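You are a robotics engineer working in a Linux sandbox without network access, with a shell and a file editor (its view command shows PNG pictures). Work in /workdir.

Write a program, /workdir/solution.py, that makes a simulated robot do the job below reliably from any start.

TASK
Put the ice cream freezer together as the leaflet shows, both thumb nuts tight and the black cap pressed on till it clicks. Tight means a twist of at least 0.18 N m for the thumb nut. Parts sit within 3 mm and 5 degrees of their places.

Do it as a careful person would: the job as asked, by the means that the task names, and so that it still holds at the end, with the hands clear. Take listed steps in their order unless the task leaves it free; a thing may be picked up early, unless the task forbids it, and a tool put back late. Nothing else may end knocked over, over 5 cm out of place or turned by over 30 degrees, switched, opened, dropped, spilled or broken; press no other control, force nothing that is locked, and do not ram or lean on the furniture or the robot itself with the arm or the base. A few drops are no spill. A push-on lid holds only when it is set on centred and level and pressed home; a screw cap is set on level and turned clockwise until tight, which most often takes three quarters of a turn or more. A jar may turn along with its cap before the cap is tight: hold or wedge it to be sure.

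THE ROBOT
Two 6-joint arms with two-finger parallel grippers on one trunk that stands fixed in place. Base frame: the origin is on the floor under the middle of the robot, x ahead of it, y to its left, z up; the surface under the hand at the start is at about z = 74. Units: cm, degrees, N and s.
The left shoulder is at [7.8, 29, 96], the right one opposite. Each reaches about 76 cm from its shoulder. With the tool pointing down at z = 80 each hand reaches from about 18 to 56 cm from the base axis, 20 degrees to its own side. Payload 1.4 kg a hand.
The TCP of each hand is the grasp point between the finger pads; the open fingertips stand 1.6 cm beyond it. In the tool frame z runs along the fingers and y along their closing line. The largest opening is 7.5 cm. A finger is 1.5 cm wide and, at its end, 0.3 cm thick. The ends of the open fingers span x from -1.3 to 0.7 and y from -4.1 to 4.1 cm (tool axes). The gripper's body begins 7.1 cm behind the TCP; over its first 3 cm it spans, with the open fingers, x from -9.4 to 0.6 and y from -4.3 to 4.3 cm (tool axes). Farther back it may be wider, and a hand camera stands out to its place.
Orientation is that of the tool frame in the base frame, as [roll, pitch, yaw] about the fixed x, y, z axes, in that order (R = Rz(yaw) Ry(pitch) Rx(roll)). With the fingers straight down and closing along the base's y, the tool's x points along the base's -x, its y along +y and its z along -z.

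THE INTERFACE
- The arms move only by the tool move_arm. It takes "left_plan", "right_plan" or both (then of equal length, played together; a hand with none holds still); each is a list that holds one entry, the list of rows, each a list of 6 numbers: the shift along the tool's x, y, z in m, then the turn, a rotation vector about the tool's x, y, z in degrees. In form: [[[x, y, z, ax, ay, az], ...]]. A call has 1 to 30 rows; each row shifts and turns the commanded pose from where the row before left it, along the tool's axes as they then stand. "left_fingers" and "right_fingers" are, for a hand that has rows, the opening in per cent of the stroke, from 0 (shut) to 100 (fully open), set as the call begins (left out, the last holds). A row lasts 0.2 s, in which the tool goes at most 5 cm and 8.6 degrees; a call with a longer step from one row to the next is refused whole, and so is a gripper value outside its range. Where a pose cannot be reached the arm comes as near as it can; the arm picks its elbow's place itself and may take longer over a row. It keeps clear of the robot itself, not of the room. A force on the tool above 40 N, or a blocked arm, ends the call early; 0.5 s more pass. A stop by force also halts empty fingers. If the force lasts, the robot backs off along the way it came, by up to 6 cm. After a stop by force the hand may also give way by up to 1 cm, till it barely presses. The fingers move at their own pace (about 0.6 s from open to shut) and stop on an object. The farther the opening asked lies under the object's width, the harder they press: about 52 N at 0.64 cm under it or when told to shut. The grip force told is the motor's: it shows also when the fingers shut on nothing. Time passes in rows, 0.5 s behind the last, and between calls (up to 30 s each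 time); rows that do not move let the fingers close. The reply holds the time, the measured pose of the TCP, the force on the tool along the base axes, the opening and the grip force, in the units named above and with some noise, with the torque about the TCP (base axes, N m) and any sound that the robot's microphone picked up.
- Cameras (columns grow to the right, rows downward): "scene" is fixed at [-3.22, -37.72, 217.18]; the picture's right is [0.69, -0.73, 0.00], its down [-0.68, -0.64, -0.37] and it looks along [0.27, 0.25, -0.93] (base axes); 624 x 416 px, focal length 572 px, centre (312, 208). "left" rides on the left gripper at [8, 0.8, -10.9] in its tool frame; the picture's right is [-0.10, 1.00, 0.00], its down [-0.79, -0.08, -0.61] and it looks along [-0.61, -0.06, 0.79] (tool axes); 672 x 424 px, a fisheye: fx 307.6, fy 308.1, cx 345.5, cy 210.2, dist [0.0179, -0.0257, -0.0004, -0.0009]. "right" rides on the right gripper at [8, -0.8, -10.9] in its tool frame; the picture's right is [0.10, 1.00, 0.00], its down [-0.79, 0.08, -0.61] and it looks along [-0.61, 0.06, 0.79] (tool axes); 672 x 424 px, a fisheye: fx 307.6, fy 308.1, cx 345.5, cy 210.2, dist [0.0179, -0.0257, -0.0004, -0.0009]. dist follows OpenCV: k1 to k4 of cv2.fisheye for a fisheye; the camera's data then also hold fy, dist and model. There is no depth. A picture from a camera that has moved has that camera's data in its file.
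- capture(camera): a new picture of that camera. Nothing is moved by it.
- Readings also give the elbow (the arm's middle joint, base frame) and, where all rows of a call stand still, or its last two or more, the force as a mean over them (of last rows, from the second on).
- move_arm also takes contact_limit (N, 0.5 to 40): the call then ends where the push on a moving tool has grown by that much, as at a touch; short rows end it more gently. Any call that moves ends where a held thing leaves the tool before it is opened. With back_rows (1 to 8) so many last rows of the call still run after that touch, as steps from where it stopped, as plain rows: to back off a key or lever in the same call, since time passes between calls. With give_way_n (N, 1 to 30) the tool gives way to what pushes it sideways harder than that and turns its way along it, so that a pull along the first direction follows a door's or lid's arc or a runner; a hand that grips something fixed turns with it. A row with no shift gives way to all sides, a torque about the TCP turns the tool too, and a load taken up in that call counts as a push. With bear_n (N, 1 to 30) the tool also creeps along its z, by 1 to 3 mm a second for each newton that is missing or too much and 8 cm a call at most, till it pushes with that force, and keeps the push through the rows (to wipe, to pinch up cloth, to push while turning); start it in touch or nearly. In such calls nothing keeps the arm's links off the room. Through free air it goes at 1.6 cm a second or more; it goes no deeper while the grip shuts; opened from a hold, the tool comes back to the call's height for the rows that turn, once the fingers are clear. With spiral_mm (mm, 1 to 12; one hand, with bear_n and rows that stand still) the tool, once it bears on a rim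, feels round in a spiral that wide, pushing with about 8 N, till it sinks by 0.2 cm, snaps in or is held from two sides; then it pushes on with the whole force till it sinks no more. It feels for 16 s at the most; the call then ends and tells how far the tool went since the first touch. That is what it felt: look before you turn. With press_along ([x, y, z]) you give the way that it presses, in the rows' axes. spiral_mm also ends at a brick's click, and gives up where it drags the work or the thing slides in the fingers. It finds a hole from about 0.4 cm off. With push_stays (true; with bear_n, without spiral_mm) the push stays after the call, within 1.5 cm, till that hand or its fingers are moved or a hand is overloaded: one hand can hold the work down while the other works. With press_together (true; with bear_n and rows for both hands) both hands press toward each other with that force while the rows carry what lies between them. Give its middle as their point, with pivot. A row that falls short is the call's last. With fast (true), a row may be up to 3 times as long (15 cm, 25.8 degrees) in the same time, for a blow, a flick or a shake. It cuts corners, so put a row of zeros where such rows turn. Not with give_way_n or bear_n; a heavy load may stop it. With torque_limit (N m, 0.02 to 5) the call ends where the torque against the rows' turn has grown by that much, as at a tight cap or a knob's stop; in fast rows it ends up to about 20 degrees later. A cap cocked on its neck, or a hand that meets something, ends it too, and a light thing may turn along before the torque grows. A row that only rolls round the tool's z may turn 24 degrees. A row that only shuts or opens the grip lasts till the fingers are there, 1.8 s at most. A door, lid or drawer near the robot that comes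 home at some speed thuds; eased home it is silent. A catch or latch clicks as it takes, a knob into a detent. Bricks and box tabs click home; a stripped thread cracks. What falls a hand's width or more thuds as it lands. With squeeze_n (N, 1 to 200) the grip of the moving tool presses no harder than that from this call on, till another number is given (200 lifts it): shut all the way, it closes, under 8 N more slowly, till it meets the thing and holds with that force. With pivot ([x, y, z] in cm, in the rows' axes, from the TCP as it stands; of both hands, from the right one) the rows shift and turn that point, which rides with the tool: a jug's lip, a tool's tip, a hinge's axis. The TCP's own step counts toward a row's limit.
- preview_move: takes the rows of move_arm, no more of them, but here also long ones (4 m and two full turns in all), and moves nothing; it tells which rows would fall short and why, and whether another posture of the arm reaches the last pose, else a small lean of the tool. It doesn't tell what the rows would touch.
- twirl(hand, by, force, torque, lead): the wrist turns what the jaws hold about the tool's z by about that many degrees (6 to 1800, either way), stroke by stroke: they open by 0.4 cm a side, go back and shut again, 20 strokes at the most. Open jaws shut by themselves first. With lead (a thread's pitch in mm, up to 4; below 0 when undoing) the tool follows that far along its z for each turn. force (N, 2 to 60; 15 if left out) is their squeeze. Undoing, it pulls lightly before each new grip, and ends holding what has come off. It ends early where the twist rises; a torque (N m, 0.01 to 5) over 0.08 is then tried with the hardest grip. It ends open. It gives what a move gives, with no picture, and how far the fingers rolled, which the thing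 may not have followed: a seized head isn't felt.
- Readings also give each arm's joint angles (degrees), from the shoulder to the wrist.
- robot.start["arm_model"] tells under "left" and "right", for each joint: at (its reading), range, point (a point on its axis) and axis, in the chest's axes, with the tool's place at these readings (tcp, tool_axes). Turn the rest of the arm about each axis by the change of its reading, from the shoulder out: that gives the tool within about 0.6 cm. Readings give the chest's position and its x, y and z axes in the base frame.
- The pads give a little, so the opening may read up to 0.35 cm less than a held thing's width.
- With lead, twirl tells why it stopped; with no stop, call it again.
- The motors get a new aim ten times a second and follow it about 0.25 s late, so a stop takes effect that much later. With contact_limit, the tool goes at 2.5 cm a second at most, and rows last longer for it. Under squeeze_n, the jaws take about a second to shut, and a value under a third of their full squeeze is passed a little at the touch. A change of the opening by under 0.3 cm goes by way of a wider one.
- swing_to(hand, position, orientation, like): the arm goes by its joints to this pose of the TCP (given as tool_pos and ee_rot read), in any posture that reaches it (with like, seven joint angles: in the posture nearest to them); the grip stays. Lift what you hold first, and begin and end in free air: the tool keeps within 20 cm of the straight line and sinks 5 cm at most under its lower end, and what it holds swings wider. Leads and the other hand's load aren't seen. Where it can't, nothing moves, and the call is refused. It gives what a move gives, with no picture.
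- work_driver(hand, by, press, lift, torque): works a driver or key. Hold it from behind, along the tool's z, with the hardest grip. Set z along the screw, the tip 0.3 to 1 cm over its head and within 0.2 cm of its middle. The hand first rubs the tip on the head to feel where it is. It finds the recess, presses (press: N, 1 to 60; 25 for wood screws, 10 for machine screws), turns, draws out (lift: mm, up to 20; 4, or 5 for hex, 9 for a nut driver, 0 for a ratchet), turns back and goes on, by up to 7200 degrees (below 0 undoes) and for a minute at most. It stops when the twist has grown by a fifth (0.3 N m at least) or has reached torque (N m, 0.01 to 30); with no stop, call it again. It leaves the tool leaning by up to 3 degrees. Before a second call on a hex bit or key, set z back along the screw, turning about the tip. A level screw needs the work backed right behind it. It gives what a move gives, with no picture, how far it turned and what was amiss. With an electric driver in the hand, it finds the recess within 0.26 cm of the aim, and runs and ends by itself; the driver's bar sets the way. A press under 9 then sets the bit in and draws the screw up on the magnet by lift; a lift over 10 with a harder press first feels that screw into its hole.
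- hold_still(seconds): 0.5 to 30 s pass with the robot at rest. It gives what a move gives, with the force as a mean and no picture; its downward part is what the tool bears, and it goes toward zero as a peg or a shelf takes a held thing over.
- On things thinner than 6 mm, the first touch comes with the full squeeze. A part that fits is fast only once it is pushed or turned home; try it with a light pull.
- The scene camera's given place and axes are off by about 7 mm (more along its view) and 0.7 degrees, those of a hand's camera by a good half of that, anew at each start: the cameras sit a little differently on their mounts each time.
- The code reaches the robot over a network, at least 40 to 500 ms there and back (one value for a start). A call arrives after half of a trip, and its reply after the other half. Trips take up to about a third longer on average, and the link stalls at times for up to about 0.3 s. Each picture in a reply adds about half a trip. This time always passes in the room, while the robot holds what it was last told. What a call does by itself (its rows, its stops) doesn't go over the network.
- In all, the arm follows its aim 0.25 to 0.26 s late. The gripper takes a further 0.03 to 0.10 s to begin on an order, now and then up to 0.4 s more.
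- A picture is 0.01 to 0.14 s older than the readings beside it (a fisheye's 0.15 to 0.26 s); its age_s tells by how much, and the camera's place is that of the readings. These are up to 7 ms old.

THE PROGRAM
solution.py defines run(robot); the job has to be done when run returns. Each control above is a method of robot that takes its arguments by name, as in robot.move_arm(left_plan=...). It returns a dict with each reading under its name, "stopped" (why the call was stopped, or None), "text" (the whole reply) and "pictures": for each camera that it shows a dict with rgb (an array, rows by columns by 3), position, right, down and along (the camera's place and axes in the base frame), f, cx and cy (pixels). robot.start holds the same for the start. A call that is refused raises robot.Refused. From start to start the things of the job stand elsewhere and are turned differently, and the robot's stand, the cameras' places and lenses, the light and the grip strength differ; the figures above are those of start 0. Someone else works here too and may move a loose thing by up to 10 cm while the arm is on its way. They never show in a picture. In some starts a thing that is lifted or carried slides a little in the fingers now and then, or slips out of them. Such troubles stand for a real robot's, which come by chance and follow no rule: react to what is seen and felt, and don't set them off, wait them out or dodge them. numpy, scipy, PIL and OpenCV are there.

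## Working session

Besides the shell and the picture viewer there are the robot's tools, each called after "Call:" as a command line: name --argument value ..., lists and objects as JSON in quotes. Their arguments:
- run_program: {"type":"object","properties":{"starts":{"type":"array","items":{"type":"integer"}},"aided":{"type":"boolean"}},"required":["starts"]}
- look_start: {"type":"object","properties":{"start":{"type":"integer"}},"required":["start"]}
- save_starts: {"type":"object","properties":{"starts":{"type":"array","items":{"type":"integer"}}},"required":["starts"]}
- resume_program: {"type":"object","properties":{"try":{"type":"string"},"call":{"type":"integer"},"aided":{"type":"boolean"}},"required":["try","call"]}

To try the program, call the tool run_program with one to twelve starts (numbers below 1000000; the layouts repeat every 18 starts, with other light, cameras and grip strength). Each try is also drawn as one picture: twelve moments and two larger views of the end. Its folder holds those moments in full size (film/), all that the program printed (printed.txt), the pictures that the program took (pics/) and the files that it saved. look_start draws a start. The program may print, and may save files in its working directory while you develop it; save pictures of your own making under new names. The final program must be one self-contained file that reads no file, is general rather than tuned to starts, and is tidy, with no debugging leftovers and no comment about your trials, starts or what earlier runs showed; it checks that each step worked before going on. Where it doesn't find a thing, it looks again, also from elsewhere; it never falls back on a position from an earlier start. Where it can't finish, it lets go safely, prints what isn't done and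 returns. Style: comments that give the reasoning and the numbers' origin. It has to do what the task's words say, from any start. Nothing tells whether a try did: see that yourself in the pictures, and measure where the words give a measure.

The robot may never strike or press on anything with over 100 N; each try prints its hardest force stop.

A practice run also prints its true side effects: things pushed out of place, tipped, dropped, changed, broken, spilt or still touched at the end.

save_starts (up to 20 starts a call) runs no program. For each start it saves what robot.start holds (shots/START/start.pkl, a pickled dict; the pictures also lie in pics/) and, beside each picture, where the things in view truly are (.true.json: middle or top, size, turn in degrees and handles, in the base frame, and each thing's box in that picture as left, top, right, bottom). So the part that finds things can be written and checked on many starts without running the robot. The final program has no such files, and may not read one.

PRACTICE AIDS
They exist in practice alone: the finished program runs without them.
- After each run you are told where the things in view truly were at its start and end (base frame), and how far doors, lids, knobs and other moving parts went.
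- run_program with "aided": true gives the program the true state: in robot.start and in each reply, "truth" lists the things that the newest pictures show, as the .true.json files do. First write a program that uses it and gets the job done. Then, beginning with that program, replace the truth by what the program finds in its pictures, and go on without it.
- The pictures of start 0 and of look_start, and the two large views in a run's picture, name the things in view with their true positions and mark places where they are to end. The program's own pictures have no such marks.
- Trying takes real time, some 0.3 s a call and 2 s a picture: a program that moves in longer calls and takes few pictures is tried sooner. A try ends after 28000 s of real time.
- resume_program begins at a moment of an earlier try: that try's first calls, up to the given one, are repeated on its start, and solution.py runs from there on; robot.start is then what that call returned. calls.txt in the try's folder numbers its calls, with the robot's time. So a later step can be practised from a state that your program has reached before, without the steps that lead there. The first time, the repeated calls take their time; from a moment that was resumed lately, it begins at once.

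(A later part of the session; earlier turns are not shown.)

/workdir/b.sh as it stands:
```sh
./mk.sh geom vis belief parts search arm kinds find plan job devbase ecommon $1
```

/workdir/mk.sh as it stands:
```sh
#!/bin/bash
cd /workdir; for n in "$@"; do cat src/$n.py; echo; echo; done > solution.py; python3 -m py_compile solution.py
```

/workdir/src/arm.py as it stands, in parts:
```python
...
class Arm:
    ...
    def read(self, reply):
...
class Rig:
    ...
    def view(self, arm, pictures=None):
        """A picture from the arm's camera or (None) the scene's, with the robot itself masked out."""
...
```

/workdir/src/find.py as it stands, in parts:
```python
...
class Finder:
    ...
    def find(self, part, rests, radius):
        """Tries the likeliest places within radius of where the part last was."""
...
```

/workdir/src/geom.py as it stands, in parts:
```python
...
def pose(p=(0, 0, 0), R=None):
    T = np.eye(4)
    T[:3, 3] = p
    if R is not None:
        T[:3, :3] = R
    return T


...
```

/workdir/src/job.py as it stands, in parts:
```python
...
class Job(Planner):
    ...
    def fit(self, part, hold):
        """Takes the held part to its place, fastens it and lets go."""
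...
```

```bash
cd /workdir && cat src/plan.py src/find.py src/ecommon.py src/m1.py src/devbase.py
```

```text
TRUNK_FRONT, TRUNK_TOP = 13.5, 97.0  # the arms refuse to bring a hand closer to their stand
SPOTS = np.array([(x, y, TABLE + 2.0) for x in range(28, 54, 5) for y in range(-25, 45, 5)])  # for setting a part down
DETOUR = 10.0  # the cost of setting a part down and taking it anew

Hold = namedtuple('Hold', 'cost arm grip tool')


@cache
def hand_dots(width):
    """Points on the hand at this opening, and the room that each should keep: errors of
    pose and of steering grow with the distance from the fingertips."""
    fingers = Mesh(*finger_pieces(width, tip=1.6))
    fine, coarse = fingers.dots(0.4), np.vstack([fingers.cloud, Mesh(PALM, *WRIST).dots(1.4)])
    dots = np.vstack([fine[fine[:, 2] > -1.5], coarse[coarse[:, 2] <= -1.5]])
    return dots, np.minimum(0.2 + 0.22 * (1.6 - dots[:, 2]), 1.6)


def distances(points, obstacles, most, floor=TABLE):
    """From each point to the table, the robot's trunk or the obstacles (mesh, pose), up to most."""
    trunk = np.maximum(points[:, 0] - TRUNK_FRONT, points[:, 2] - TRUNK_TOP)
    least = np.minimum(np.minimum(points[:, 2] - floor, trunk), most)
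    low, high = points.min(axis=0), points.max(axis=0)
    for mesh, T in obstacles:
        middle = apply(T, mesh.middle)
        if np.linalg.norm(np.clip(middle, low, high) - middle) < mesh.radius + most:
            local = (points - T[:3, 3]) @ T[:3, :3]
            near = np.all(np.abs(local - mesh.middle) < mesh.half + most, axis=1)
            if near.any():
                least[near] = np.minimum(least[near], mesh.tree.query(local[near], distance_upper_bound=most)[0])
    return least


def hand_room(T, width, obstacles):
    """The share, up to 1, that the hand at T keeps of the room that it should."""
    dots, margins = hand_dots(round(width, 1))
    return min(1, np.min(distances(apply(T, dots), obstacles, 1.6) / margins))


@cache
def fits_round(kind, grip):
    """Whether the slightly opened hand keeps clear of the part itself."""
    return kind.mesh.tree.query(apply(grip.tool, hand_dots(round(grip.width + 1.0, 1))[0]), distance_upper_bound=1)[0].min() > 0.17


def strain(arm, T, lift, least=3):
    """A cost for working at each tool pose and up to lift cm above it; inf out of reach."""
    q, slack = arm.posture(T)
    slack = np.minimum(slack, arm.slack(shifted(T, Z * lift)) + 1)
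    lean = np.degrees(np.arccos(np.clip(-T[..., 2, 2], -1, 1)))
    cost = (np.maximum(0, 12 - slack) / 6) ** 2 + ((q[..., 4] - 90) / 40) ** 2 + (q[..., 5] / 90) ** 2 + (np.maximum(0, 55 - q[..., 2]) / 20) ** 2
    return np.where(slack > least, cost + (lean / 42) ** 2 + 0.5 * (T[..., 2, 0] > 0.05), np.inf)


def easiest(choices, lift, opening, obstacles, sure=1.0):
    """Of the choices (holds with many tool poses and a cost for each) the one that is easiest to reach
    with room for the hand, opened by so much; or None. sure scales the margins that it must keep."""
    costs = [(cost, hold, T) for hold in choices for cost, T in zip(hold.cost + strain(hold.arm, hold.tool, lift, 3 * sure), hold.tool) if cost < np.inf]
    best = None
    for cost, hold, T in sorted(costs, key=lambda c: c[0]):
        if best and cost >= best.cost - 0.2:
            break
        free = 1
        for up in np.r_[0, np.arange(1.5, min(lift, 6), 2)]:
            free = min(free, hand_room(shifted(T, Z * up), hold.grip.width + opening, obstacles))
            if free <= 0.5 * sure:
                break
        cost += 20 * (1 - free) ** 2
        if free > 0.5 * sure and not (best and cost >= best.cost):
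            best = Hold(cost, hold.arm, hold.grip, T)
    return best


def on_rest(kind, grip, rest, tilts):
    """The tool poses, with their costs, at which the grip holds the part on the table in that rest, or
    tipped about the closing line by one of the tilts so that it falls into the rest when let go."""
    dots, margins = hand_dots(round(grip.width + 2, 1))
    tools, costs = [], []
    for T in rest @ kind.alike:
        line = (T @ grip.tool)[:3, 1]
        if abs(line[2]) < 0.26:
            ways = []
            for tilt in tilts:
                tool = kind.on_table(pose(R=rot(line * tilt)) @ T) @ grip.tool
                free = min(1, np.min((dots @ tool[2, :3] + tool[2, 3] - TABLE) / margins))
                if free > 0.55:
                    ways.append((20 * (1 - free) ** 2 + (tilt / 6) ** 2 + (line[2] / 0.13) ** 2, tool))
            for cost, tool in sorted(ways, key=lambda w: w[0])[:1]:
                tools.append(tool)
                costs.append(cost)
    return np.array(tools).reshape(-1, 4, 4), np.array(costs)


def outward(arm, point):
    return np.degrees(np.arctan2(*(point - arm.chain.base)[1::-1]))


def raised(arm, T, height, blend, load):
    """A pose that the arm reaches, up and back from T, with the lowest of the load's points (tool
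    axes) at the height. blend: 0 goes straight up, 1 back along the fingers."""
    back = unit((1 - blend) * Z - blend * T[:3, 2])
    away = heading(outward(arm, T[:3, 3]))
    for extra in np.arange(0, 12):
        for inward in (1, -1):  # far out the hand must lean more and draw in, near the trunk the opposite
            U = shifted(turned(T, np.cross(away, Z) * 4 * extra * inward, T[:3, 3]), -away * extra * inward)
            U = shifted(U, back * max(0, height - apply(U, load)[:, 2].min()) / back[2])
            if arm.slack(U) > 4 and hand_room(U, 7.5, []) > 0.9:
                return U
    return None


def joint_path(arm, start, poses):
    """Readings through these true poses, straight in the joints' angles, so within reach all along."""
    path = [start]
    for T in poses:
        first, last = path[-1], arm.joints_for(T)
        count = int(np.abs((last - first) / [4, 4, 4.5, 5, 5.5, 7]).max()) + 1
        path += [first + (last - first) * (i + 1) / count for i in range(count)]
    return path[1:]


class Planner:
    """Chooses arms, grips and ways."""

    def __init__(self, rig):
        self.rig = rig

    def named(self, name):
        return next(p for p in self.rig.parts if p.name == name)

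    def held(self, arm):
        return next((p for p in self.rig.parts if p.holder is arm), None)

    def obstacles(self, *but):
        return [(p.mesh, p.pose()) for p in self.rig.parts if p.seen and p not in but and not isinstance(p.holder, Arm)]

    def seats(self, part):
        """The poses at which the part is home, and a cost for each."""
        kind, pail = part.kind, self.named('pail').pose()
        if part.name == 'crank':  # it goes on the dasher's square; the leaflet shows it across the bridge
            yaws = wrap(yaw_of(inv(pail) @ self.named('dasher').pose()), 90) + np.arange(0, 360, 90)
            return np.array([pail @ upright(Z * kind.seat, yaw) for yaw in yaws]), np.array([3.0, 0, 3, 0])
        return pail @ pose([part.stud, 0, kind.seat]) @ kind.alike, np.zeros(kind.turns)

    def at_seat(self, part, arm, grip, sure=1.0):
        seats, costs = self.seats(part)
        tools = seats @ grip.tool
        if part.name == 'nut':  # with the wrist wound back, for a long first stroke
            costs = costs + 1.5 + np.clip(arm.posture(tools)[0][:, 5], -90, 90) / 60
        return easiest([Hold(costs + grip.cost, arm, grip, tools)], part.kind.lift(), 1, self.obstacles(part), sure) if grip.final else None

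    def holds(self, part):
        return [(arm, grip) for arm in self.rig.arms for grip in part.kind.grips if fits_round(part.kind, grip)]

    def finishes(self, part):
        """All holds in which the part can be set in its place."""
        return {(arm, grip): hold for arm, grip in self.holds(part) if (hold := self.at_seat(part, arm, grip))}

    def plan(self, part):
        """The hold in which to take the part, and whether it can go straight to its place from there."""
        poses, others = part.pose() @ part.kind.alike, self.obstacles(part)
        lift = 4 if part.holder is None else max(4, part.kind.lift())
        finishes, takes = self.finishes(part), []
        for sure in (1.0, 0.4):
            takes = takes or [hold for arm, grip in self.holds(part) if (hold := easiest([Hold(0, arm, grip, poses @ grip.tool)], lift, 2, others, sure))]
        cost, best = min(((h.cost + finishes[h.arm, h.grip].cost, h) for h in takes if (h.arm, h.grip) in finishes), key=lambda c: c[0], default=(np.inf, None))
        if cost > DETOUR + 4 and takes:
            put = self.relay(part, [h._replace(cost=h.cost + h.grip.cost) for h in takes], finishes)
            if put and put.cost + DETOUR < cost:
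                return next(h for h in takes if (h.arm, h.grip) == (put.arm, put.grip))._replace(cost=put.cost + DETOUR), False
        if best is None:
            raise Trouble('no hand can take the %s' % part.name)
        return best._replace(cost=cost), True

    def relay(self, part, takes, finishes):
        """Where and how to set the part down, in one of the holds given, so that the next hold does better:
        one that reaches its place or, for a fallen part, one that turns it further upright."""
        kind, others, best = part.kind, self.obstacles(part), None
        rests = [rest for rest in kind.rests if apply(rest, kind.mesh.points)[:, 2].min() < TABLE + 0.1]
        tilts = range(-12, 13, 4) if len(rests) > 1 else [0]
        for rest in rests:
            stage = round(tilt_of(rest) / 90)
            onward = [*finishes.values()] + [Hold(DETOUR * (stage + 0.5) + costs.min(), arm, grip, None) for arm, grip in self.holds(part) for lower in rests
                                 if round(tilt_of(lower) / 90) == stage - 1 and len(costs := on_rest(kind, grip, lower, tilts)[1])]
            radius = np.linalg.norm(apply(rest, kind.mesh.points)[:, :2], axis=1).max()
            room = distances(SPOTS, others, radius + 6, floor=0) - radius
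            yaws = np.arange(0, 360 / kind.turns if stage != 1 else 360, 22.5)
            places = np.array([upright([*spot[:2], 0], yaw) for spot in SPOTS[room > 1.5] for yaw in yaws]).reshape(-1, 4, 4)
            legs = [[hold._replace(cost=hold.cost + costs, tool=tools) for hold in holds for tools, costs in [on_rest(kind, hold.grip, rest, ways)] if len(tools)]
                    for holds, ways in ((takes, tilts), (onward, [0]))]
            if not legs[0] or not len(places):
                continue
            # Where no next hold is in sight, setting the part down is still better than holding on.
            bounds = [np.min([np.full(len(places), most), *((h.cost + strain(h.arm, places[:, None] @ h.tool, 4)).min(axis=1) for h in leg)], axis=0)
                      for leg, most in zip(legs, (np.inf, 10 * DETOUR))]
            crowding = np.repeat(6 - room[room > 1.5], len(yaws)) / 2
            for i in np.argsort(sum(bounds) + crowding)[:40]:
                if sum(bounds)[i] + crowding[i] >= (best.cost - 0.5 if best else np.inf):
                    break
                put, take = (easiest([h._replace(tool=places[i] @ h.tool) for h in leg], 4, 2, others) for leg in legs)
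                if put:
                    put = put._replace(cost=put.cost + (take.cost if take else 10 * DETOUR) + crowding[i])
                    best = put if not best or put.cost < best.cost else best
        return best

    def load(self, arm):
        """Points (tool axes) of the hand and of what it holds."""
        part = self.held(arm)
        if part is None:
            return np.vstack([hand_dots(7.5)[0][::3], hand_dots(3.0)[0][::3]])
        return np.vstack([hand_dots(round(arm.width, 1))[0][::2], apply(part.local, part.mesh.cloud)])

    def top(self):
        """A height that clears everything, found or not: the pail and the dasher are 16 cm tall."""
        return max([TABLE + 16] + [apply(T, mesh.points)[:, 2].max() for mesh, T in self.obstacles()]) + 2.5

    def route(self, arm, goal):
        """Readings of a way to the goal that passes over everything: (up and across, down)."""
        dots, obstacles, start = self.load(arm), self.obstacles(), arm.pose()
        ends = [distances(apply(T, dots), obstacles, 2.0).min() for T in (start, goal)]
        best = -np.inf, None
        for height, first, last in [(self.top() + up, a, b) for up in (0, 4) for a, b in ((0.3, 0.8), (0, 0.3), (0, 0), (0.6, 0), (0.8, 1), (1, 0.4))]:
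            vias = [raised(arm, start, height, first, dots), raised(arm, goal, height, last, dots)]
            if any(T is None for T in vias):
                continue
            across = joint_path(arm, arm.q, vias)
            down = joint_path(arm, across[-1], [goal])
            worst = 0
            for q in across + down:
                T = arm.pose_at(q)
                need = min(1.8, *(end + 0.15 * gap(T, U)[0] - 0.3 for end, U in zip(ends, (start, goal))))
                worst = min(worst, distances(apply(T, dots), obstacles, 2.0).min() - need)
            if worst > best[0]:
                best = worst, (across, down)
            if worst >= 0:
                break
        if best[0] < -1.2:
            raise Trouble('no clear way for the %s hand' % arm.side)
        if best[0] < 0: print('   route short by', best[0])  # dev
        return best[1]

    def lookout(self, point, eyes=()):
        """An arm and a pose over everything from which its camera sees the point, away from these places."""
        best, obstacles = (np.inf, None, None), self.obstacles()
        for arm in (arm for arm in self.rig.arms if not self.held(arm)):
            for yaw, lean, far in [(a, b, c) for a in range(-90, 91, 30) for b in (-10, 10, 30, 45) for c in (26, 33, 40, 48)]:
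                R = hand_down(outward(arm, point) + yaw, lean)
                ray = R @ unit(np.array([-0.3, 0, 1]))  # the fingers leave the picture's upper part free
                eye = point - ray * far
                T = pose(eye - R @ arm.camera.local[:3, 3], R)
                cost = far / 8 + float(strain(arm, T, 0, 6)) + 3 * (lean > 30) + 8 * any(np.linalg.norm(eye - e) < 9 for e in eyes)
                if cost < best[0]:
                    dots = apply(T, hand_dots(7.5)[0])
                    # The leaflet stands behind the parts and is taller than they are.
                    if dots[:, 2].min() > self.top() and dots[:, 0].max() < 64 and hand_room(T, 7.5, []) == 1:
                        cost += 20 * (first_hit(ray[None], [(mesh, shifted(U, -eye)) for mesh, U in obstacles])[0] < far - 5)
                        best = min(best, (cost, arm, T), key=lambda b: b[0])
        return best[1:]
STANDING = doubt((2, 2, 0.02), (0.15, 0.15, 10))
FALLEN = doubt((2, 2, 0.1), (4, 4, 10))


class Finder:
    """Finds parts on the table. The leaflet's drawings and the walls can pass for a part in one picture,
    so a part counts as found only when pictures from two different places agree on it."""

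    def __init__(self, rig):
        self.rig, self.views, self.leads, self.hunches = rig, [], {}, []

    def add(self, view):
        """Takes a view in; the parts already known tell where its camera is."""
        self.views.append(self.rig.kept(view))
        for part in self.rig.parts:
            if part.seen and part.holder is None:
                self.rig.sight(view, part)

    def find(self, part, rests, radius):
        """Tries the likeliest places within radius of where the part last was."""
        rig, tries, last = self.rig, [], part.pose()
        for view in self.views:
            C, key = inv(view.camera.pose()), (view, part.name, len(rests), radius)
            if key not in self.leads:
                known = [(p.mesh, C @ p.pose()) for p in rig.parts if p.seen and p.holder is not part]
                self.leads[key] = [(score, C @ T) for score, T in sightings(view, part.kind, rests, known, last[:3, 3], radius)]
            tries += [(score, view, inv(C) @ T) for score, T in self.leads[key]]
        saved, best, done = rig.belief.saved(), (0, None), []
        for score, source, T in sorted(tries, key=lambda t: -t[0])[:12]:
            if score < 0.6 * best[0] or any(gap(T, U)[0] < 1 and abs(T[2, 2] - U[2, 2]) < 0.5 for U in done):
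                continue
            merit = self.test(part, source, T, rests, last)
            print('     try', part.name, f'{score:.2f}', self.views.index(source), p6(T), '->', f'{merit:.2f}', np.array(self.marks))  # dev
            if merit > 0:
                done.append(part.pose())
            if merit > best[0]:
                best = merit, rig.belief.saved()
            rig.belief.restore(saved)
        if best[1]:
            rig.belief.restore(best[1])
            part.seen = True

    def test(self, part, source, T, rests, last):
        """Supposes the part at T, as the source shows it. Gives how well the views agree, or 0."""
        rig, kind = self.rig, part.kind
        # The source's camera may have been put right since, so the part is laid back on the table.
        rest = min(rests, key=lambda R: np.linalg.norm(R[2, :3] - T[2, :3]) + 0.1 * abs(R[2, 3] - T[2, 3]))
        eye, middle = source.camera.pose()[:3, 3], apply(T, part.mesh.middle)
        middle = eye + (middle - eye) * (apply(rest, part.mesh.middle)[2] - eye[2]) / (middle[2] - eye[2])
        T, standing = upright([*middle[:2], 0], yaw_of(T @ inv(rest))) @ rest, abs(rest[2, 2]) > 0.9
        part.put(None, min(T @ kind.alike, key=lambda U: gap(U, last)[1]) if standing else T, np.zeros(6))
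        part.loosen(STANDING if standing and (part.name != 'bridge' or len(rests) == 1) else FALLEN, pose(middle))
        agree, against = [], 0
        self.marks = []  # dev
        for view in sorted(self.views, key=lambda v: v is not source):
            fit = rig.sight(view, part)
            self.marks.append(fit.support * (fit.share > 0.4))  # dev
            if view is source and not fit.good:
                return 0
            if fit.share > 0.4 and fit.count >= 12:
                against += not fit.good
                agree += [(fit.support, view.camera.pose()[:3, 3])] * (fit.support > 0.7 and fit.good)
        taken = any(p.seen and p.kind.grips and np.linalg.norm(p.middle() - part.middle()) < 0.8 * min(p.mesh.half.max(), part.mesh.half.max())
                    for p in rig.parts if p.holder is None)
        if taken or len(agree) <= against:
            return 0
        # Of a real part, over 80 per cent of the outline lies on edges; of a look-alike, under 70.
        merit = max(((a + b) / 2 for a, p in agree for b, q in agree if np.linalg.norm(p - q) > 5), default=0)
        if merit > 0.79:
            return (merit + np.mean([a for a, _ in agree])) / 2
        self.hunches.append((max(a for a, _ in agree), part, part.middle()))
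        return 0
def note(rig,v,fits):
    side=v.arm.side if v.arm else 'scene'
    if fits: print('  see',rig.robot.n,side,', '.join(f'{t.name}{"" if f.good else "!!"} {f.count}:{f.support:.2f}/{f.surprise:.1f}{"J" if f.leapt else ""}' for t,f in fits.items() if f.count))
    cv2.imwrite(f'o{rig.robot.n:03d}_{side}.jpg',overlay(rig,v))
def show(A,t='',T=None):
    print(t,A.side,'#',A.rig.robot.n,'true',A.pose()[:3,3],'' if T is None else f'err {A.pose()[:3,3]-T[:3,3]} {rotvec(A.pose()@inv(T))}','F',A.force,A.torque,'w',A.width,A.grip)
def truth(rig,*names):
    t=rig.robot.last.get('truth') or []
    if isinstance(t,dict): t=t.get('things',[])
    for x in t:
        if any(TN[n]==x['name'] for n in names): print('      truth',*[v for k,v in x.items() if k not in('size','box')])
KEEP=('errors','play','q','aim','bias','way','mount','local','holder','stud','seen','home','grip','width')
def dump(job,tag):
    rig=job.rig;M=rig.belief.members
    def enc(v):
        if any(v is x for x in M): return ('ref',M.index(v))
        return ('grip',vars(v)) if isinstance(v,Grip) else v
    pickle.dump(dict(P=rig.belief.P,members=[{k:enc(v) for k,v in vars(m).items() if k in KEEP} for m in M],n=rig.robot.n,tables=rig.tables,start=getattr(job,'start0',None) or {k:v for k,v in rig.robot.start.items()}),open(f'state_{tag}.pkl','wb'));print('=== state',tag,'at call',rig.robot.n)
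def restore(robot,run,tag,start='*'):
    st=pickle.load(open(f'{run_dir(run,start)}/state_{tag}.pkl','rb'))
    now=robot.start;robot.start=st['start'];job=Job(robot);job.start0=st['start'];rig=job.rig;M=rig.belief.members
    while len(M)<len(st['members']): Thing(rig.belief,'x',None)
    def dec(v):
        if isinstance(v,tuple) and v[0]=='ref': return M[v[1]]
        if isinstance(v,tuple) and v[0]=='grip': g=Grip.__new__(Grip);vars(g).update(v[1]);return g
        return v
    for m,k in zip(M,st['members']):
        for a,v in k.items(): setattr(m,a,dec(v))
    rig.belief.P=st['P'];robot.n=st['n'];rig.tables=st['tables'];robot.last=now
    for A in rig.arms: A.width=None;A.read(now)
    return job
def run(robot):
    import sys
    rec=Recorder(robot);out=sys.stdout;sys.stdout=open('dbg.txt','w',buffering=1)
    try: main(rec,start_no())
    except Exception: traceback.print_exc(file=out);traceback.print_exc(file=sys.stdout)
    finally: rec.save();sys.stdout=out
def main(robot,start):
    job=Job(robot);job.begin();dump(job,'begun')
    job.assemble()
    for A in job.rig.arms: job.park(A)
    print('DONE',[(p.name,p.home) for p in job.steps])
import pickle,time,os,traceback,glob
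np.set_printoptions(precision=2,suppress=True,linewidth=190)
class Recorder:
    def __init__(s,robot): s.r=robot;s.start=robot.start;s.Refused=robot.Refused;s.log=[('start',{},robot.start)];s.n=0
    def __getattr__(s,name):
        def f(**kw):
            s.n+=1
            try: r=getattr(s.r,name)(**kw)
            except s.Refused as e: s.log.append((name,kw,str(e)));print('REFUSED',name,e);raise
            s.log.append((name,kw,r));s.last=r
            if name!='capture':
                known=('stopped','text','time','pictures','truth','chest position','chest axes')
                extra={k:v for k,v in r.items() if k not in known and not k.startswith(('left_','right_')) and 'joints allow' not in k}
                if extra or r.get('stopped'): print('   #',s.n,name,r.get('stopped'),extra)
            return r
        return f
    def save(s):
        out=[]
        for n,k,r in s.log:
            if isinstance(r,dict) and r.get('pictures'):
                r=dict(r,pictures={c:dict(p,rgb=cv2.imencode('.png',p['rgb'])[1]) for c,p in r['pictures'].items()})
            out.append((n,k,r))
        pickle.dump(out,open('log.pkl','wb'))
def run_dir(run,start='*'): return glob.glob(f'/workdir/runs/{int(run):03d}_start{start}')[0] if start!='*' else glob.glob(f'/workdir/runs/{int(run):03d}_*')[0]
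def load_log(run,start='*'):
    L=pickle.load(open(run_dir(run,start)+'/log.pkl','rb'))
    for n,k,r in L:
        if isinstance(r,dict):
            for p in (r.get('pictures') or {}).values(): p['rgb']=cv2.imdecode(p['rgb'],1)
    return L
class Replay:
    class Refused(Exception): pass
    def __init__(s,run,start='*'): s.log=load_log(run,start);s.start=s.log[0][2];s.n=0
    def __getattr__(s,name):
        def f(**kw):
            s.n+=1
            if s.n>=len(s.log): raise SystemExit('end of log')
            n,k,r=s.log[s.n]
            if n!=name or k.get('camera')!=kw.get('camera'): raise SystemExit(f'replay differs at {s.n}: {n} {k.get("camera")} vs {name} {kw.get("camera")}')
            if isinstance(r,str): raise s.Refused(r)
            s.last=r;return r
        return f
    def save(s): pass
TN={'pail':'freezer pail','canister':'cream canister','dasher':'dasher','lid':'canister lid','bridge':'bridge','crank':'crank','nut':'thumb nut','cap':'crank cap'}
def true_poses(things,name):
    out=[]
    for t in things:
        if t['name']==TN[name]:
            T=upright([*t['centre'][:2],t['foot_top_z'][0]],t['yaw'])
            out.append(T@pose([-2.9,0,0]) if name=='crank' else T)
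    return out
def all_truth(start):
    import json
    T={}
    for c in ['scene','left','right']:
        for t in json.load(open(f'/workdir/shots/{start%18}/pics/000_{c}.true.json'))['things']: T[(t['name'],tuple(t['centre']))]=t
    return list(T.values())
def start_no(): return int(os.getcwd().split('start')[-1].split('_')[0])
def p6(T): return np.r_[T[:3,3],rotvec(T)]
def overlay(rig,view,things=None,k=2):
    im=cv2.resize(view.rgb[:,:,::-1],None,fx=k,fy=k,interpolation=cv2.INTER_CUBIC)
    for t in things or rig.parts:
        if not getattr(t,'seen',True): continue
        try: o=Outline(view,t.mesh,inv(view.camera.pose())@t.pose(),rig.hiders(view,t))
        except Exception: continue
        for p in o.pixels: cv2.circle(im,tuple(np.round(((p+.5)*k-.5)*4).astype(int)),3,(0,255,255),-1,cv2.LINE_AA,2)
    return im
```

```bash
cd /workdir && cat src/belief.py src/parts.py src/search.py && ./b.sh m1 && wc solution.py
```

```text
class Belief:
    """One Kalman filter over the arms' errors, the cameras' mounts and the parts' poses. It keeps
    what they have in common, so that a part seen beside the pail is known well against the pail
    even while both are known poorly in the room."""

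    def __init__(self):
        self.P, self.members = np.zeros((0, 0)), []

    def claim(self, member, spread):
        n = len(self.P)
        self.P = np.pad(self.P, (0, len(spread)))
        self.P[n:, n:] = np.diag(np.square(spread))
        self.members.append(member)
        return slice(n, len(self.P))

    def loosen(self, slot, spread, axes=None):
        root = np.diag(spread) if axes is None else adjoint(axes) * spread
        self.P[slot, slot] += root @ root.T

    def forget(self, slot, spread):
        self.P[slot], self.P[:, slot] = 0, 0
        self.loosen(slot, spread)

    def saved(self):
        return self.P.copy(), [dict(vars(member)) for member in self.members]

    def restore(self, saved):
        self.P = saved[0].copy()
        for member, state in zip(self.members, saved[1]):
            vars(member).update(state)

    def against(self, thing, other):
        """Rates of the thing's motion (in its own axes) as seen from the other, or from the room."""
        return adjoint(inv(thing.pose())) @ (thing.rates() - (other.rates() if other else 0))

    def covariance(self, H):
        return H @ self.P @ H.T + 1e-9 * np.eye(len(H))

    def settle(self, H, motion, information):
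        """Takes in a finding that moved the best guess of H x by motion, with that information."""
        S, PH = self.covariance(H), self.P @ H.T
        change = PH @ np.linalg.solve(S, motion)
        self.P -= PH @ np.linalg.solve(np.eye(len(H)) + information @ S, information) @ PH.T
        self.P = (self.P + self.P.T) / 2
        for member in self.members:
            member.absorb(change[member.slot])

    def measure(self, H, value, spread):
        S, noise = self.covariance(H), np.diag(np.square(spread))
        self.settle(H, S @ np.linalg.solve(S + noise, value), np.linalg.inv(noise))


class Thing:
    """Something with an estimated pose on its holder: an arm, another thing, or (None) the room."""

    def __init__(self, belief, name, mesh, holder=None, local=np.eye(4), spread=np.zeros(6)):
        self.belief, self.name, self.mesh, self.holder, self.local = belief, name, mesh, holder, local
        self.slot = belief.claim(self, spread)

    def pose(self):
        return self.holder.pose() @ self.local if self.holder else self.local

    def rates(self):
        """Its motion in the room's axes per unit of each of the filter's unknowns."""
        J = self.holder.rates() if self.holder else np.zeros((6, len(self.belief.P)))
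        J[:, self.slot] += adjoint(self.pose())
        return J

    def absorb(self, change):
        self.local = self.local @ nudge(change)

    def put(self, holder, local, spread):
        """Starts afresh from this pose."""
        self.holder, self.local = holder, local
        self.belief.forget(self.slot, spread)

    def pass_to(self, holder):
        """From now on it moves with this holder."""
        A = np.eye(len(self.belief.P))
        A[self.slot] = self.belief.against(self, holder)
        self.belief.P = A @ self.belief.P @ A.T
        self.holder, self.local = holder, inv(holder.pose()) @ self.pose() if holder else self.pose()

    def loosen(self, spread, axes=None):
        """It may have moved by spread, in its own axes or in these (given in the room's)."""
        self.belief.loosen(self.slot, spread, None if axes is None else inv(self.pose()) @ axes)

    def expect(self, other, T, spread):
        """Takes in that it lies at the pose T (room axes) against the other, within spread."""
        self.belief.measure(self.belief.against(self, other), motion_of(inv(self.pose()) @ T), spread)
TABLE = 74.0


def mark(radius, height, paint, sides=16, phase=0.0, at=(0, 0, 0)):
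    """The mouth of a hole in a level face."""
    return lathe([(radius + 0.03, height + 0.003, paint), (radius, height + 0.003, 'hole'), (0, height + 0.003, 'hole')], sides, phase, at)


def around(pieces, count):
    return [placed(piece, upright((0, 0, 0), 360 * i / count)) for i in range(count) for piece in pieces]


# The parts, measured from close pictures. Each has its origin under its axis and z up.
FLOOR, RIM, EAR, STUD, STUD_TOP = 1.2, 13.0, 14.3, 9.9, 15.9
PAIL = Mesh(
    lathe([(0, 0, 'green'), (7.6, 0, 'green'), (7.75, 1.92, 'hoop'), (7.82, 2.82, 'green'), (8.37, 9.96, 'hoop'),
           (8.44, 10.87, 'green'), (8.61, RIM, 'green'), (7.7, RIM, 'green'), (6.77, FLOOR, 'wood'), (0, FLOOR, 'wood')], 16),
    lathe([(5, FLOOR, 'iron'), (5, 2.3, 'iron'), (4.08, 2.3, 'iron'), (4.08, FLOOR, 'iron')], 32),
    *around([solid([(x, y, z) for y in (-1.3, 1.3) for x, z in ((8.3, EAR), (11.3, EAR), (11.3, 13.48), (8.27, 9.47))], 'iron'),
             lathe([(0.28, EAR, 'tin'), (0.28, 15.82, 'tin'), (0.2, STUD_TOP, 'tin'), (0, STUD_TOP, 'tin')], 12, at=(STUD, 0, 0))], 2))
CANISTER = Mesh(lathe([(0, 0, 'mirror'), (4, 0, 'mirror'), (4, 11.19, 'mirror'), (3.7, 11.19, 'tin'), (3.7, 0.4, 'tin'), (0, 0.4, 'tin')], 40))
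DASHER = Mesh(
    lathe([(0, 0.1, 'iron'), (0.5, 0.1, 'iron'), (0.5, 13.65, 'iron'), (0, 13.65, 'iron')], 16),
    block((-0.345, 0.345), (-0.345, 0.345), (13.65, 14.83), 'iron'),
    lathe([(0.27, 14.83, 'iron'), (0.27, 15.68, 'iron'), (0.17, 15.8, 'iron'), (0, 15.8, 'iron')], 12),
    *around([block((2.62, 3.47), (-0.275, 0.275), (0.9, 9.26), 'wood'), block((0.3, 3.4), (-0.225, 0.225), (0, 0.88), 'iron'),
             block((0.3, 2.62), (-0.16, 0.16), (4.38, 5.08), 'iron'), block((0.3, 2.62), (-0.16, 0.16), (8.39, 9.09), 'iron')], 4))
LID = Mesh(lathe([(0, 0, 'tin'), (3.6, 0, 'tin'), (3.6, 0.58, 'tin'), (4.26, 0.58, 'tin'), (4.26, 0.84, 'tin'), (1.6, 0.84, 'tin'),
                  (1.6, 2.3, 'tin'), (0.57, 2.3, 'hole'), (0, 2.3, 'hole')], 40))
BRIDGE = Mesh(block((-11.28, 11.28), (-1.51, 1.51), (0, 0.76), 'red'), mark(0.59, 0.76, 'red'),
              *around([mark(0.38, 0.76, 'red', at=(STUD, 0, 0)), block((-7, 7), (1.45, 1.51), (0.76, 0.86), 'red')], 2))
REST = Mesh(block((-7, 7), (-0.6, 0.6), (0, 0.5), 'wood'), *around([block((6, 7), (-2.5, 2.5), (0, 1.2), 'wood')], 2))
CRANK = Mesh(
    block((-1.1, 1.1), (-1.1, 1.1), (0, 1.2), 'red'), mark(0.555, 1.2, 'red', 4, 45), block((1.1, 6.73), (-0.66, 0.66), (0.04, 0.63), 'red'),
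    lathe([(0.57, 0.63, 'wood'), (0.81, 2, 'wood'), (1.085, 3.35, 'wood'), (0.95, 4.6, 'wood'), (0.77, 4.92, 'wood'), (0, 4.92, 'wood')], 20, at=(5.79, 0, 0)))
NUT = Mesh(lathe([(0, 0, 'hole'), (0.36, 0, 'brass'), (0.85, 0, 'brass'), (0.85, 0.4, 'brass'), (1.4, 0.4, 'brass'), (1.4, 1.49, 'brass'),
                  (0.32, 1.49, 'hole'), (0, 1.49, 'hole')], 12))
CAP = Mesh(lathe([(0, 0, 'black'), (0.94, 0, 'black'), (0.935, 1.1, 'black'), (0.85, 1.5, 'black'), (0.42, 1.78, 'black'), (0, 1.8, 'black')]))


def finger_pieces(width, tip=1.25):
    """The two fingers at this opening, in tool axes: cross-sections measured from the hand's camera."""
    sections = ((-7.2, 0.3, 2.42, -9.2, 1), (-5.4, 0.3, 2.42, -6.4, 1), (-1.42, 0.08, 0.75, -2.9, 0.65), (tip, 0, 0.27, -0.58, 0.27))
    return [loft([[(x, side * (width / 2 + y), z) for x, y in ((0.655, inner), (0.655, outer), (back, back_outer), (back, inner))[::side]]
                  for z, inner, outer, back, back_outer in sections], 'black') for side in (-1, 1)]


PALM = block((-9.4, 0.7), (-5, 5), (-11, -6.6), 'black')
WRIST = [lathe([(0, -24, 'black'), (3.3, -24, 'black'), (3.3, -11, 'black'), (0, -11, 'black')], 8, at=(-4.4, 0, 0)),
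         block((6.8, 10.4), (-2.2, 2.2), (-13.4, -9.9), 'black'), block((-1.5, 7), (-1.2, 1.2), (-12.6, -11.2), 'black')]
# Colours against the table's, as bounds on log(red / green), log(blue / green) and log(brightness).
PAINTS = {
    'red': ((0.38, 3), (-0.45, 0.5), (-2.4, 0)), 'green': ((-2, -0.17), (-0.6, 0.05), (-2.6, 0)),
    'brass': ((0.05, 0.42), (-1.6, -0.4), (-1.8, 0.2)), 'wood': ((0.08, 0.45), (-0.6, -0.1), (-1.7, 0.1)),
    'black': ((-0.14, 0.14), (-0.12, 0.22), (-3, -0.8)), 'iron': ((-0.1, 0.1), (-0.08, 0.2), (-1.7, -0.4)),
    'tin': ((-0.12, 0.08), (0.035, 0.35), (-1.8, 0.6)), 'table': ((-0.07, 0.06), (-0.07, 0.16), (-0.8, 0.8))}
REACH = np.stack(np.meshgrid(np.arange(17, 80), np.arange(-52, 72), TABLE), axis=-1)[:, :, 0]  # the table within the arms' reach, by cm


def colour_features(view):
    L = np.log(view.tone + 6)
    return np.dstack([L[..., 0] - L[..., 1], L[..., 2] - L[..., 1], L.mean(axis=2)])


def table_colour(view):
    """The median over the table's middle, which is mostly bare."""
    pixels = view.project(apply(inv(view.camera.pose()), REACH[17:-17, 6:-20].reshape(-1, 3)))
    return np.median(sample(colour_features(view), pixels[view.usable(pixels)]), axis=0)


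def paint_map(view, paint):
    """How well each pixel has that colour, from 0 to 1."""
    if paint not in view.maps:
        low, high = np.array(PAINTS[paint], np.float32).T
        f = colour_features(view) - view.table
        inside = np.minimum(f - low, high - f) / np.float32([0.05, 0.05, 0.2])
        view.maps[paint] = np.clip(0.5 + inside.min(axis=2), 0, 1).astype(np.float32) * view.free
    return view.maps[paint]


def sightings(view, kind, rests, known, near, radius):
    """Where the picture may show a part of this kind lying in one of the rests, as (score, pose). Wherever
    its colour shows, the part is tried at every shift and yaw, and scored by how well its outline lies on
    edges and its faces have their colours. known: bodies in the camera that are accounted for."""
    mesh, C, found = kind.mesh, inv(view.camera.pose()), []
    key = paint_map(view, kind.paint).copy()
    for body in known:
        key[cv2.dilate(shadow(view, *body), np.ones((3, 3), np.uint8)) > 0] = 0
    tile = int(1.5 + 0.8 * mesh.radius)
    count = int(np.ceil(tile / np.clip(mesh.radius / 12, 0.25, 0.8)))
    step = tile / count
    shifts = np.stack(np.meshgrid(*[(np.arange(count) - (count - 1) / 2) * step] * 2, 0), axis=-1).reshape(-1, 3)
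    spots, paints = mesh.spots
    fine, places = cv2.resize(REACH, None, fx=3, fy=3), REACH[::tile, ::tile]
    pixels = view.project(apply(C, fine))
    bare, shown = (cv2.GaussianBlur(np.float32(m * view.usable(pixels)), (0, 0), 9 + 2 * mesh.radius)[1::3 * tile, 1::3 * tile]
                   for m in (sample(paint_map(view, 'table'), pixels), 1))
    likely_places = (bare > 0.25 * shown) & (np.linalg.norm((places - near)[..., :2], axis=-1) < radius)
    for rest in rests:
        # The colour's share round each place, seen at the height where the part has it.
        height = apply(rest, spots[paints == kind.paint])[:, 2].mean() - TABLE
        pixels = view.project(apply(C, fine + Z * height))
        share = cv2.GaussianBlur(sample(key, pixels) * view.usable(pixels), (0, 0), 1.4 * mesh.radius)
        share = cv2.dilate(share, np.ones((3 * tile, 3 * tile)))[1::3 * tile, 1::3 * tile]
        for place in places[likely_places & (share > 0.05)]:
            spread = int(np.clip(round(0.55 * step * view.focal[0] / np.linalg.norm(apply(C, place))), 1, 4))
            moves, best = (shifts @ C[:3, :3].T)[:, None], (0.2, None)
            for yaw in kind.yaws(rest, 1.8 * step):
                T = upright([*place[:2], 0], yaw) @ rest
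                skin = apply(C @ T, spots)
                shown = first_hit(unit(skin), [(mesh, C @ T), *known]) > np.linalg.norm(skin, axis=1) - 0.05
                shown &= view.usable(view.project(skin)) & np.isin(paints, list(PAINTS))
                if np.sum(shown & (paints == kind.paint)) < 4:
                    continue
                colours = np.hstack([sample(key if paint == kind.paint else paint_map(view, paint), view.project(skin[shown & (paints == paint)] + moves))
                                     for paint in set(paints[shown])]).mean(axis=1)
                likely = np.nonzero(colours > 0.35)[0]
                outline = len(likely) and Outline(view, mesh, C @ T, known, spacing=max(2.5, 1.8 * spread))
                if outline and outline.strong.sum() >= 8:
                    pixels = view.project(apply(C @ T, outline.points[outline.strong]) + moves[likely])
                    scores = edge_scores(view, pixels, outline.normals[outline.strong], spread) * np.sqrt(colours[likely])
                    if scores.max() > best[0]:
                        best = scores.max(), shifted(T, shifts[likely[scores.argmax()]])
            if best[1] is not None:
                found.append(best)
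    apart = []
    for score, T in sorted(found, key=lambda f: -f[0]):
        if all(gap(T, U)[0] > 0.6 * mesh.radius or abs(T[2, 2] - U[2, 2]) > 0.5 for _, U in apart):
            apart.append((score, T))
    return apart[:4]
  1923  12771 101170 solution.py
```

Call:
run_program --starts '[0]' --aided true

```text
start 0: the program ran to its end; ended at 10 s after 3 calls; force stops 0; side effects: none; picture: runs/021_start0/film.png
truly, at the start (base frame, cm): freezer pail middle [46.3, 11.6, 81.9], turned -19.0 degrees; cream canister middle [33.4, 32.9, 79.6], turned 140.0 degrees; dasher middle [24.9, 17.4, 81.9], turned -90.0 degrees; canister lid middle [61.6, 40.3, 75.2], turned -155.0 degrees; bridge middle [48.3, -21.7, 75.7], turned -93.0 degrees; crank middle [39.3, -26.4, 76.5], turned -144.0 degrees; thumb nut middle [55.3, -10.7, 74.7], turned -108.0 degrees; thumb nut middle [35.4, -19.1, 74.7], turned 13.0 degrees; crank cap middle [23.7, -8.7, 74.9], turned 112.0 degrees; bridge rest middle [48.3, -21.7, 74.6], turned -93.0 degrees
truly, at the end (base frame, cm): freezer pail middle [46.3, 11.6, 81.9], turned -19.0 degrees; cream canister middle [33.4, 32.9, 79.6], turned 140.0 degrees; dasher middle [24.9, 17.4, 81.9], turned -90.0 degrees; canister lid middle [61.6, 40.3, 75.2], turned -155.0 degrees; bridge middle [48.3, -21.7, 75.7], turned -93.0 degrees; crank middle [39.3, -26.4, 76.5], turned -144.0 degrees; thumb nut middle [55.3, -10.7, 74.7], turned -108.0 degrees; thumb nut middle [35.4, -19.1, 74.7], turned 13.0 degrees; crank cap middle [23.7, -8.7, 74.9], turned 112.0 degrees
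Traceback (most recent call last):
  File "solution.py", line 1912, in run
    try: main(rec,start_no())
         ~~~~^^^^^^^^^^^^^^^^
  File "solution.py", line 1918, in main
    job=Job(robot);job.begin();dump(job,'begun')
                   ~~~~~~~~~^^
  File "solution.py", line 1405, in begin
    self.survey(sorted([self.pail, *self.steps], key=lambda p: -p.mesh.radius), finder)
    ~~~~~~~~~~~^^^^^^^^^^^^^^^^^^^^^^^^^^^^^^^^^^^^^^^^^^^^^^^^^^^^^^^^^^^^^^^^^^^^^^^^
  File "solution.py", line 1423, in survey
    finder.find(part, part.kind.rests[:1 if fresh and turn < 6 else None], 24 if turn <= near and not fresh else np.inf)
    ~~~~~~~~~~~^^^^^^^^^^^^^^^^^^^^^^^^^^^^^^^^^^^^^^^^^^^^^^^^^^^^^^^^^^^^^^^^^^^^^^^^^^^^^^^^^^^^^^^^^^^^^^^^^^^^^^^^^
  File "solution.py", line 1079, in find
    merit = self.test(part, source, T, rests, last)
  File "solution.py", line 1109, in test
    agree += [(fit.support, view.camera.pose()[:3, 3])] * (fit.support > 0.7 and fit.good)
             ~~~~~~~~~~~~~~~~~~~~~~~~~~~~~~~~~~~~~~~~~~~^~~~~~~~~~~~~~~~~~~~~~~~~~~~~~~~~~
TypeError: can't multiply sequence by non-int of type 'numpy.bool'
```

```bash
cd /workdir && python3 - <<'E'
import re
s=open('src/find.py').read()
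s=s.replace("""                agree += [(fit.support, view.camera.pose()[:3, 3])] * (fit.support > 0.7 and fit.good)
""","""                if fit.good and fit.support > 0.7:
                    agree.append((fit.support, view.camera.pose()[:3, 3]))
""")
open('src/find.py','w').write(s)
E
./b.sh m1
```

```text
(no output)
```

Call:
run_program --starts '[0]' --aided true

```text
start 0: the program ran to its end; ended at 1235 s after 542 calls; force stops 0; side effects: none; picture: runs/022_start0/film.png
truly, at the start (base frame, cm): freezer pail middle [46.3, 11.6, 81.9], turned -19.0 degrees; cream canister middle [33.4, 32.9, 79.6], turned 140.0 degrees; dasher middle [24.9, 17.4, 81.9], turned -90.0 degrees; canister lid middle [61.6, 40.3, 75.2], turned -155.0 degrees; bridge middle [48.3, -21.7, 75.7], turned -93.0 degrees; crank middle [39.3, -26.4, 76.5], turned -144.0 degrees; thumb nut middle [55.3, -10.7, 74.7], turned -108.0 degrees; thumb nut middle [35.4, -19.1, 74.7], turned 13.0 degrees; crank cap middle [23.7, -8.7, 74.9], turned 112.0 degrees; bridge rest middle [48.3, -21.7, 74.6], turned -93.0 degrees
truly, at the end (base frame, cm): freezer pail middle [48.6, 3.1, 81.9], turned 57.0 degrees; cream canister middle [48.5, 3.1, 80.8], turned -178.0 degrees; canister lid middle [48.6, 3.1, 87.0], turned -104.0 degrees; bridge middle [48.6, 3.0, 88.8], turned 57.0 degrees; crank middle [39.3, -26.4, 76.5], turned -144.0 degrees; thumb nut middle [55.3, -10.7, 74.7], turned -108.0 degrees; thumb nut middle [43.2, -5.2, 90.4], turned -140.0 degrees; crank cap middle [23.7, -8.7, 74.9], turned 112.0 degrees
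```

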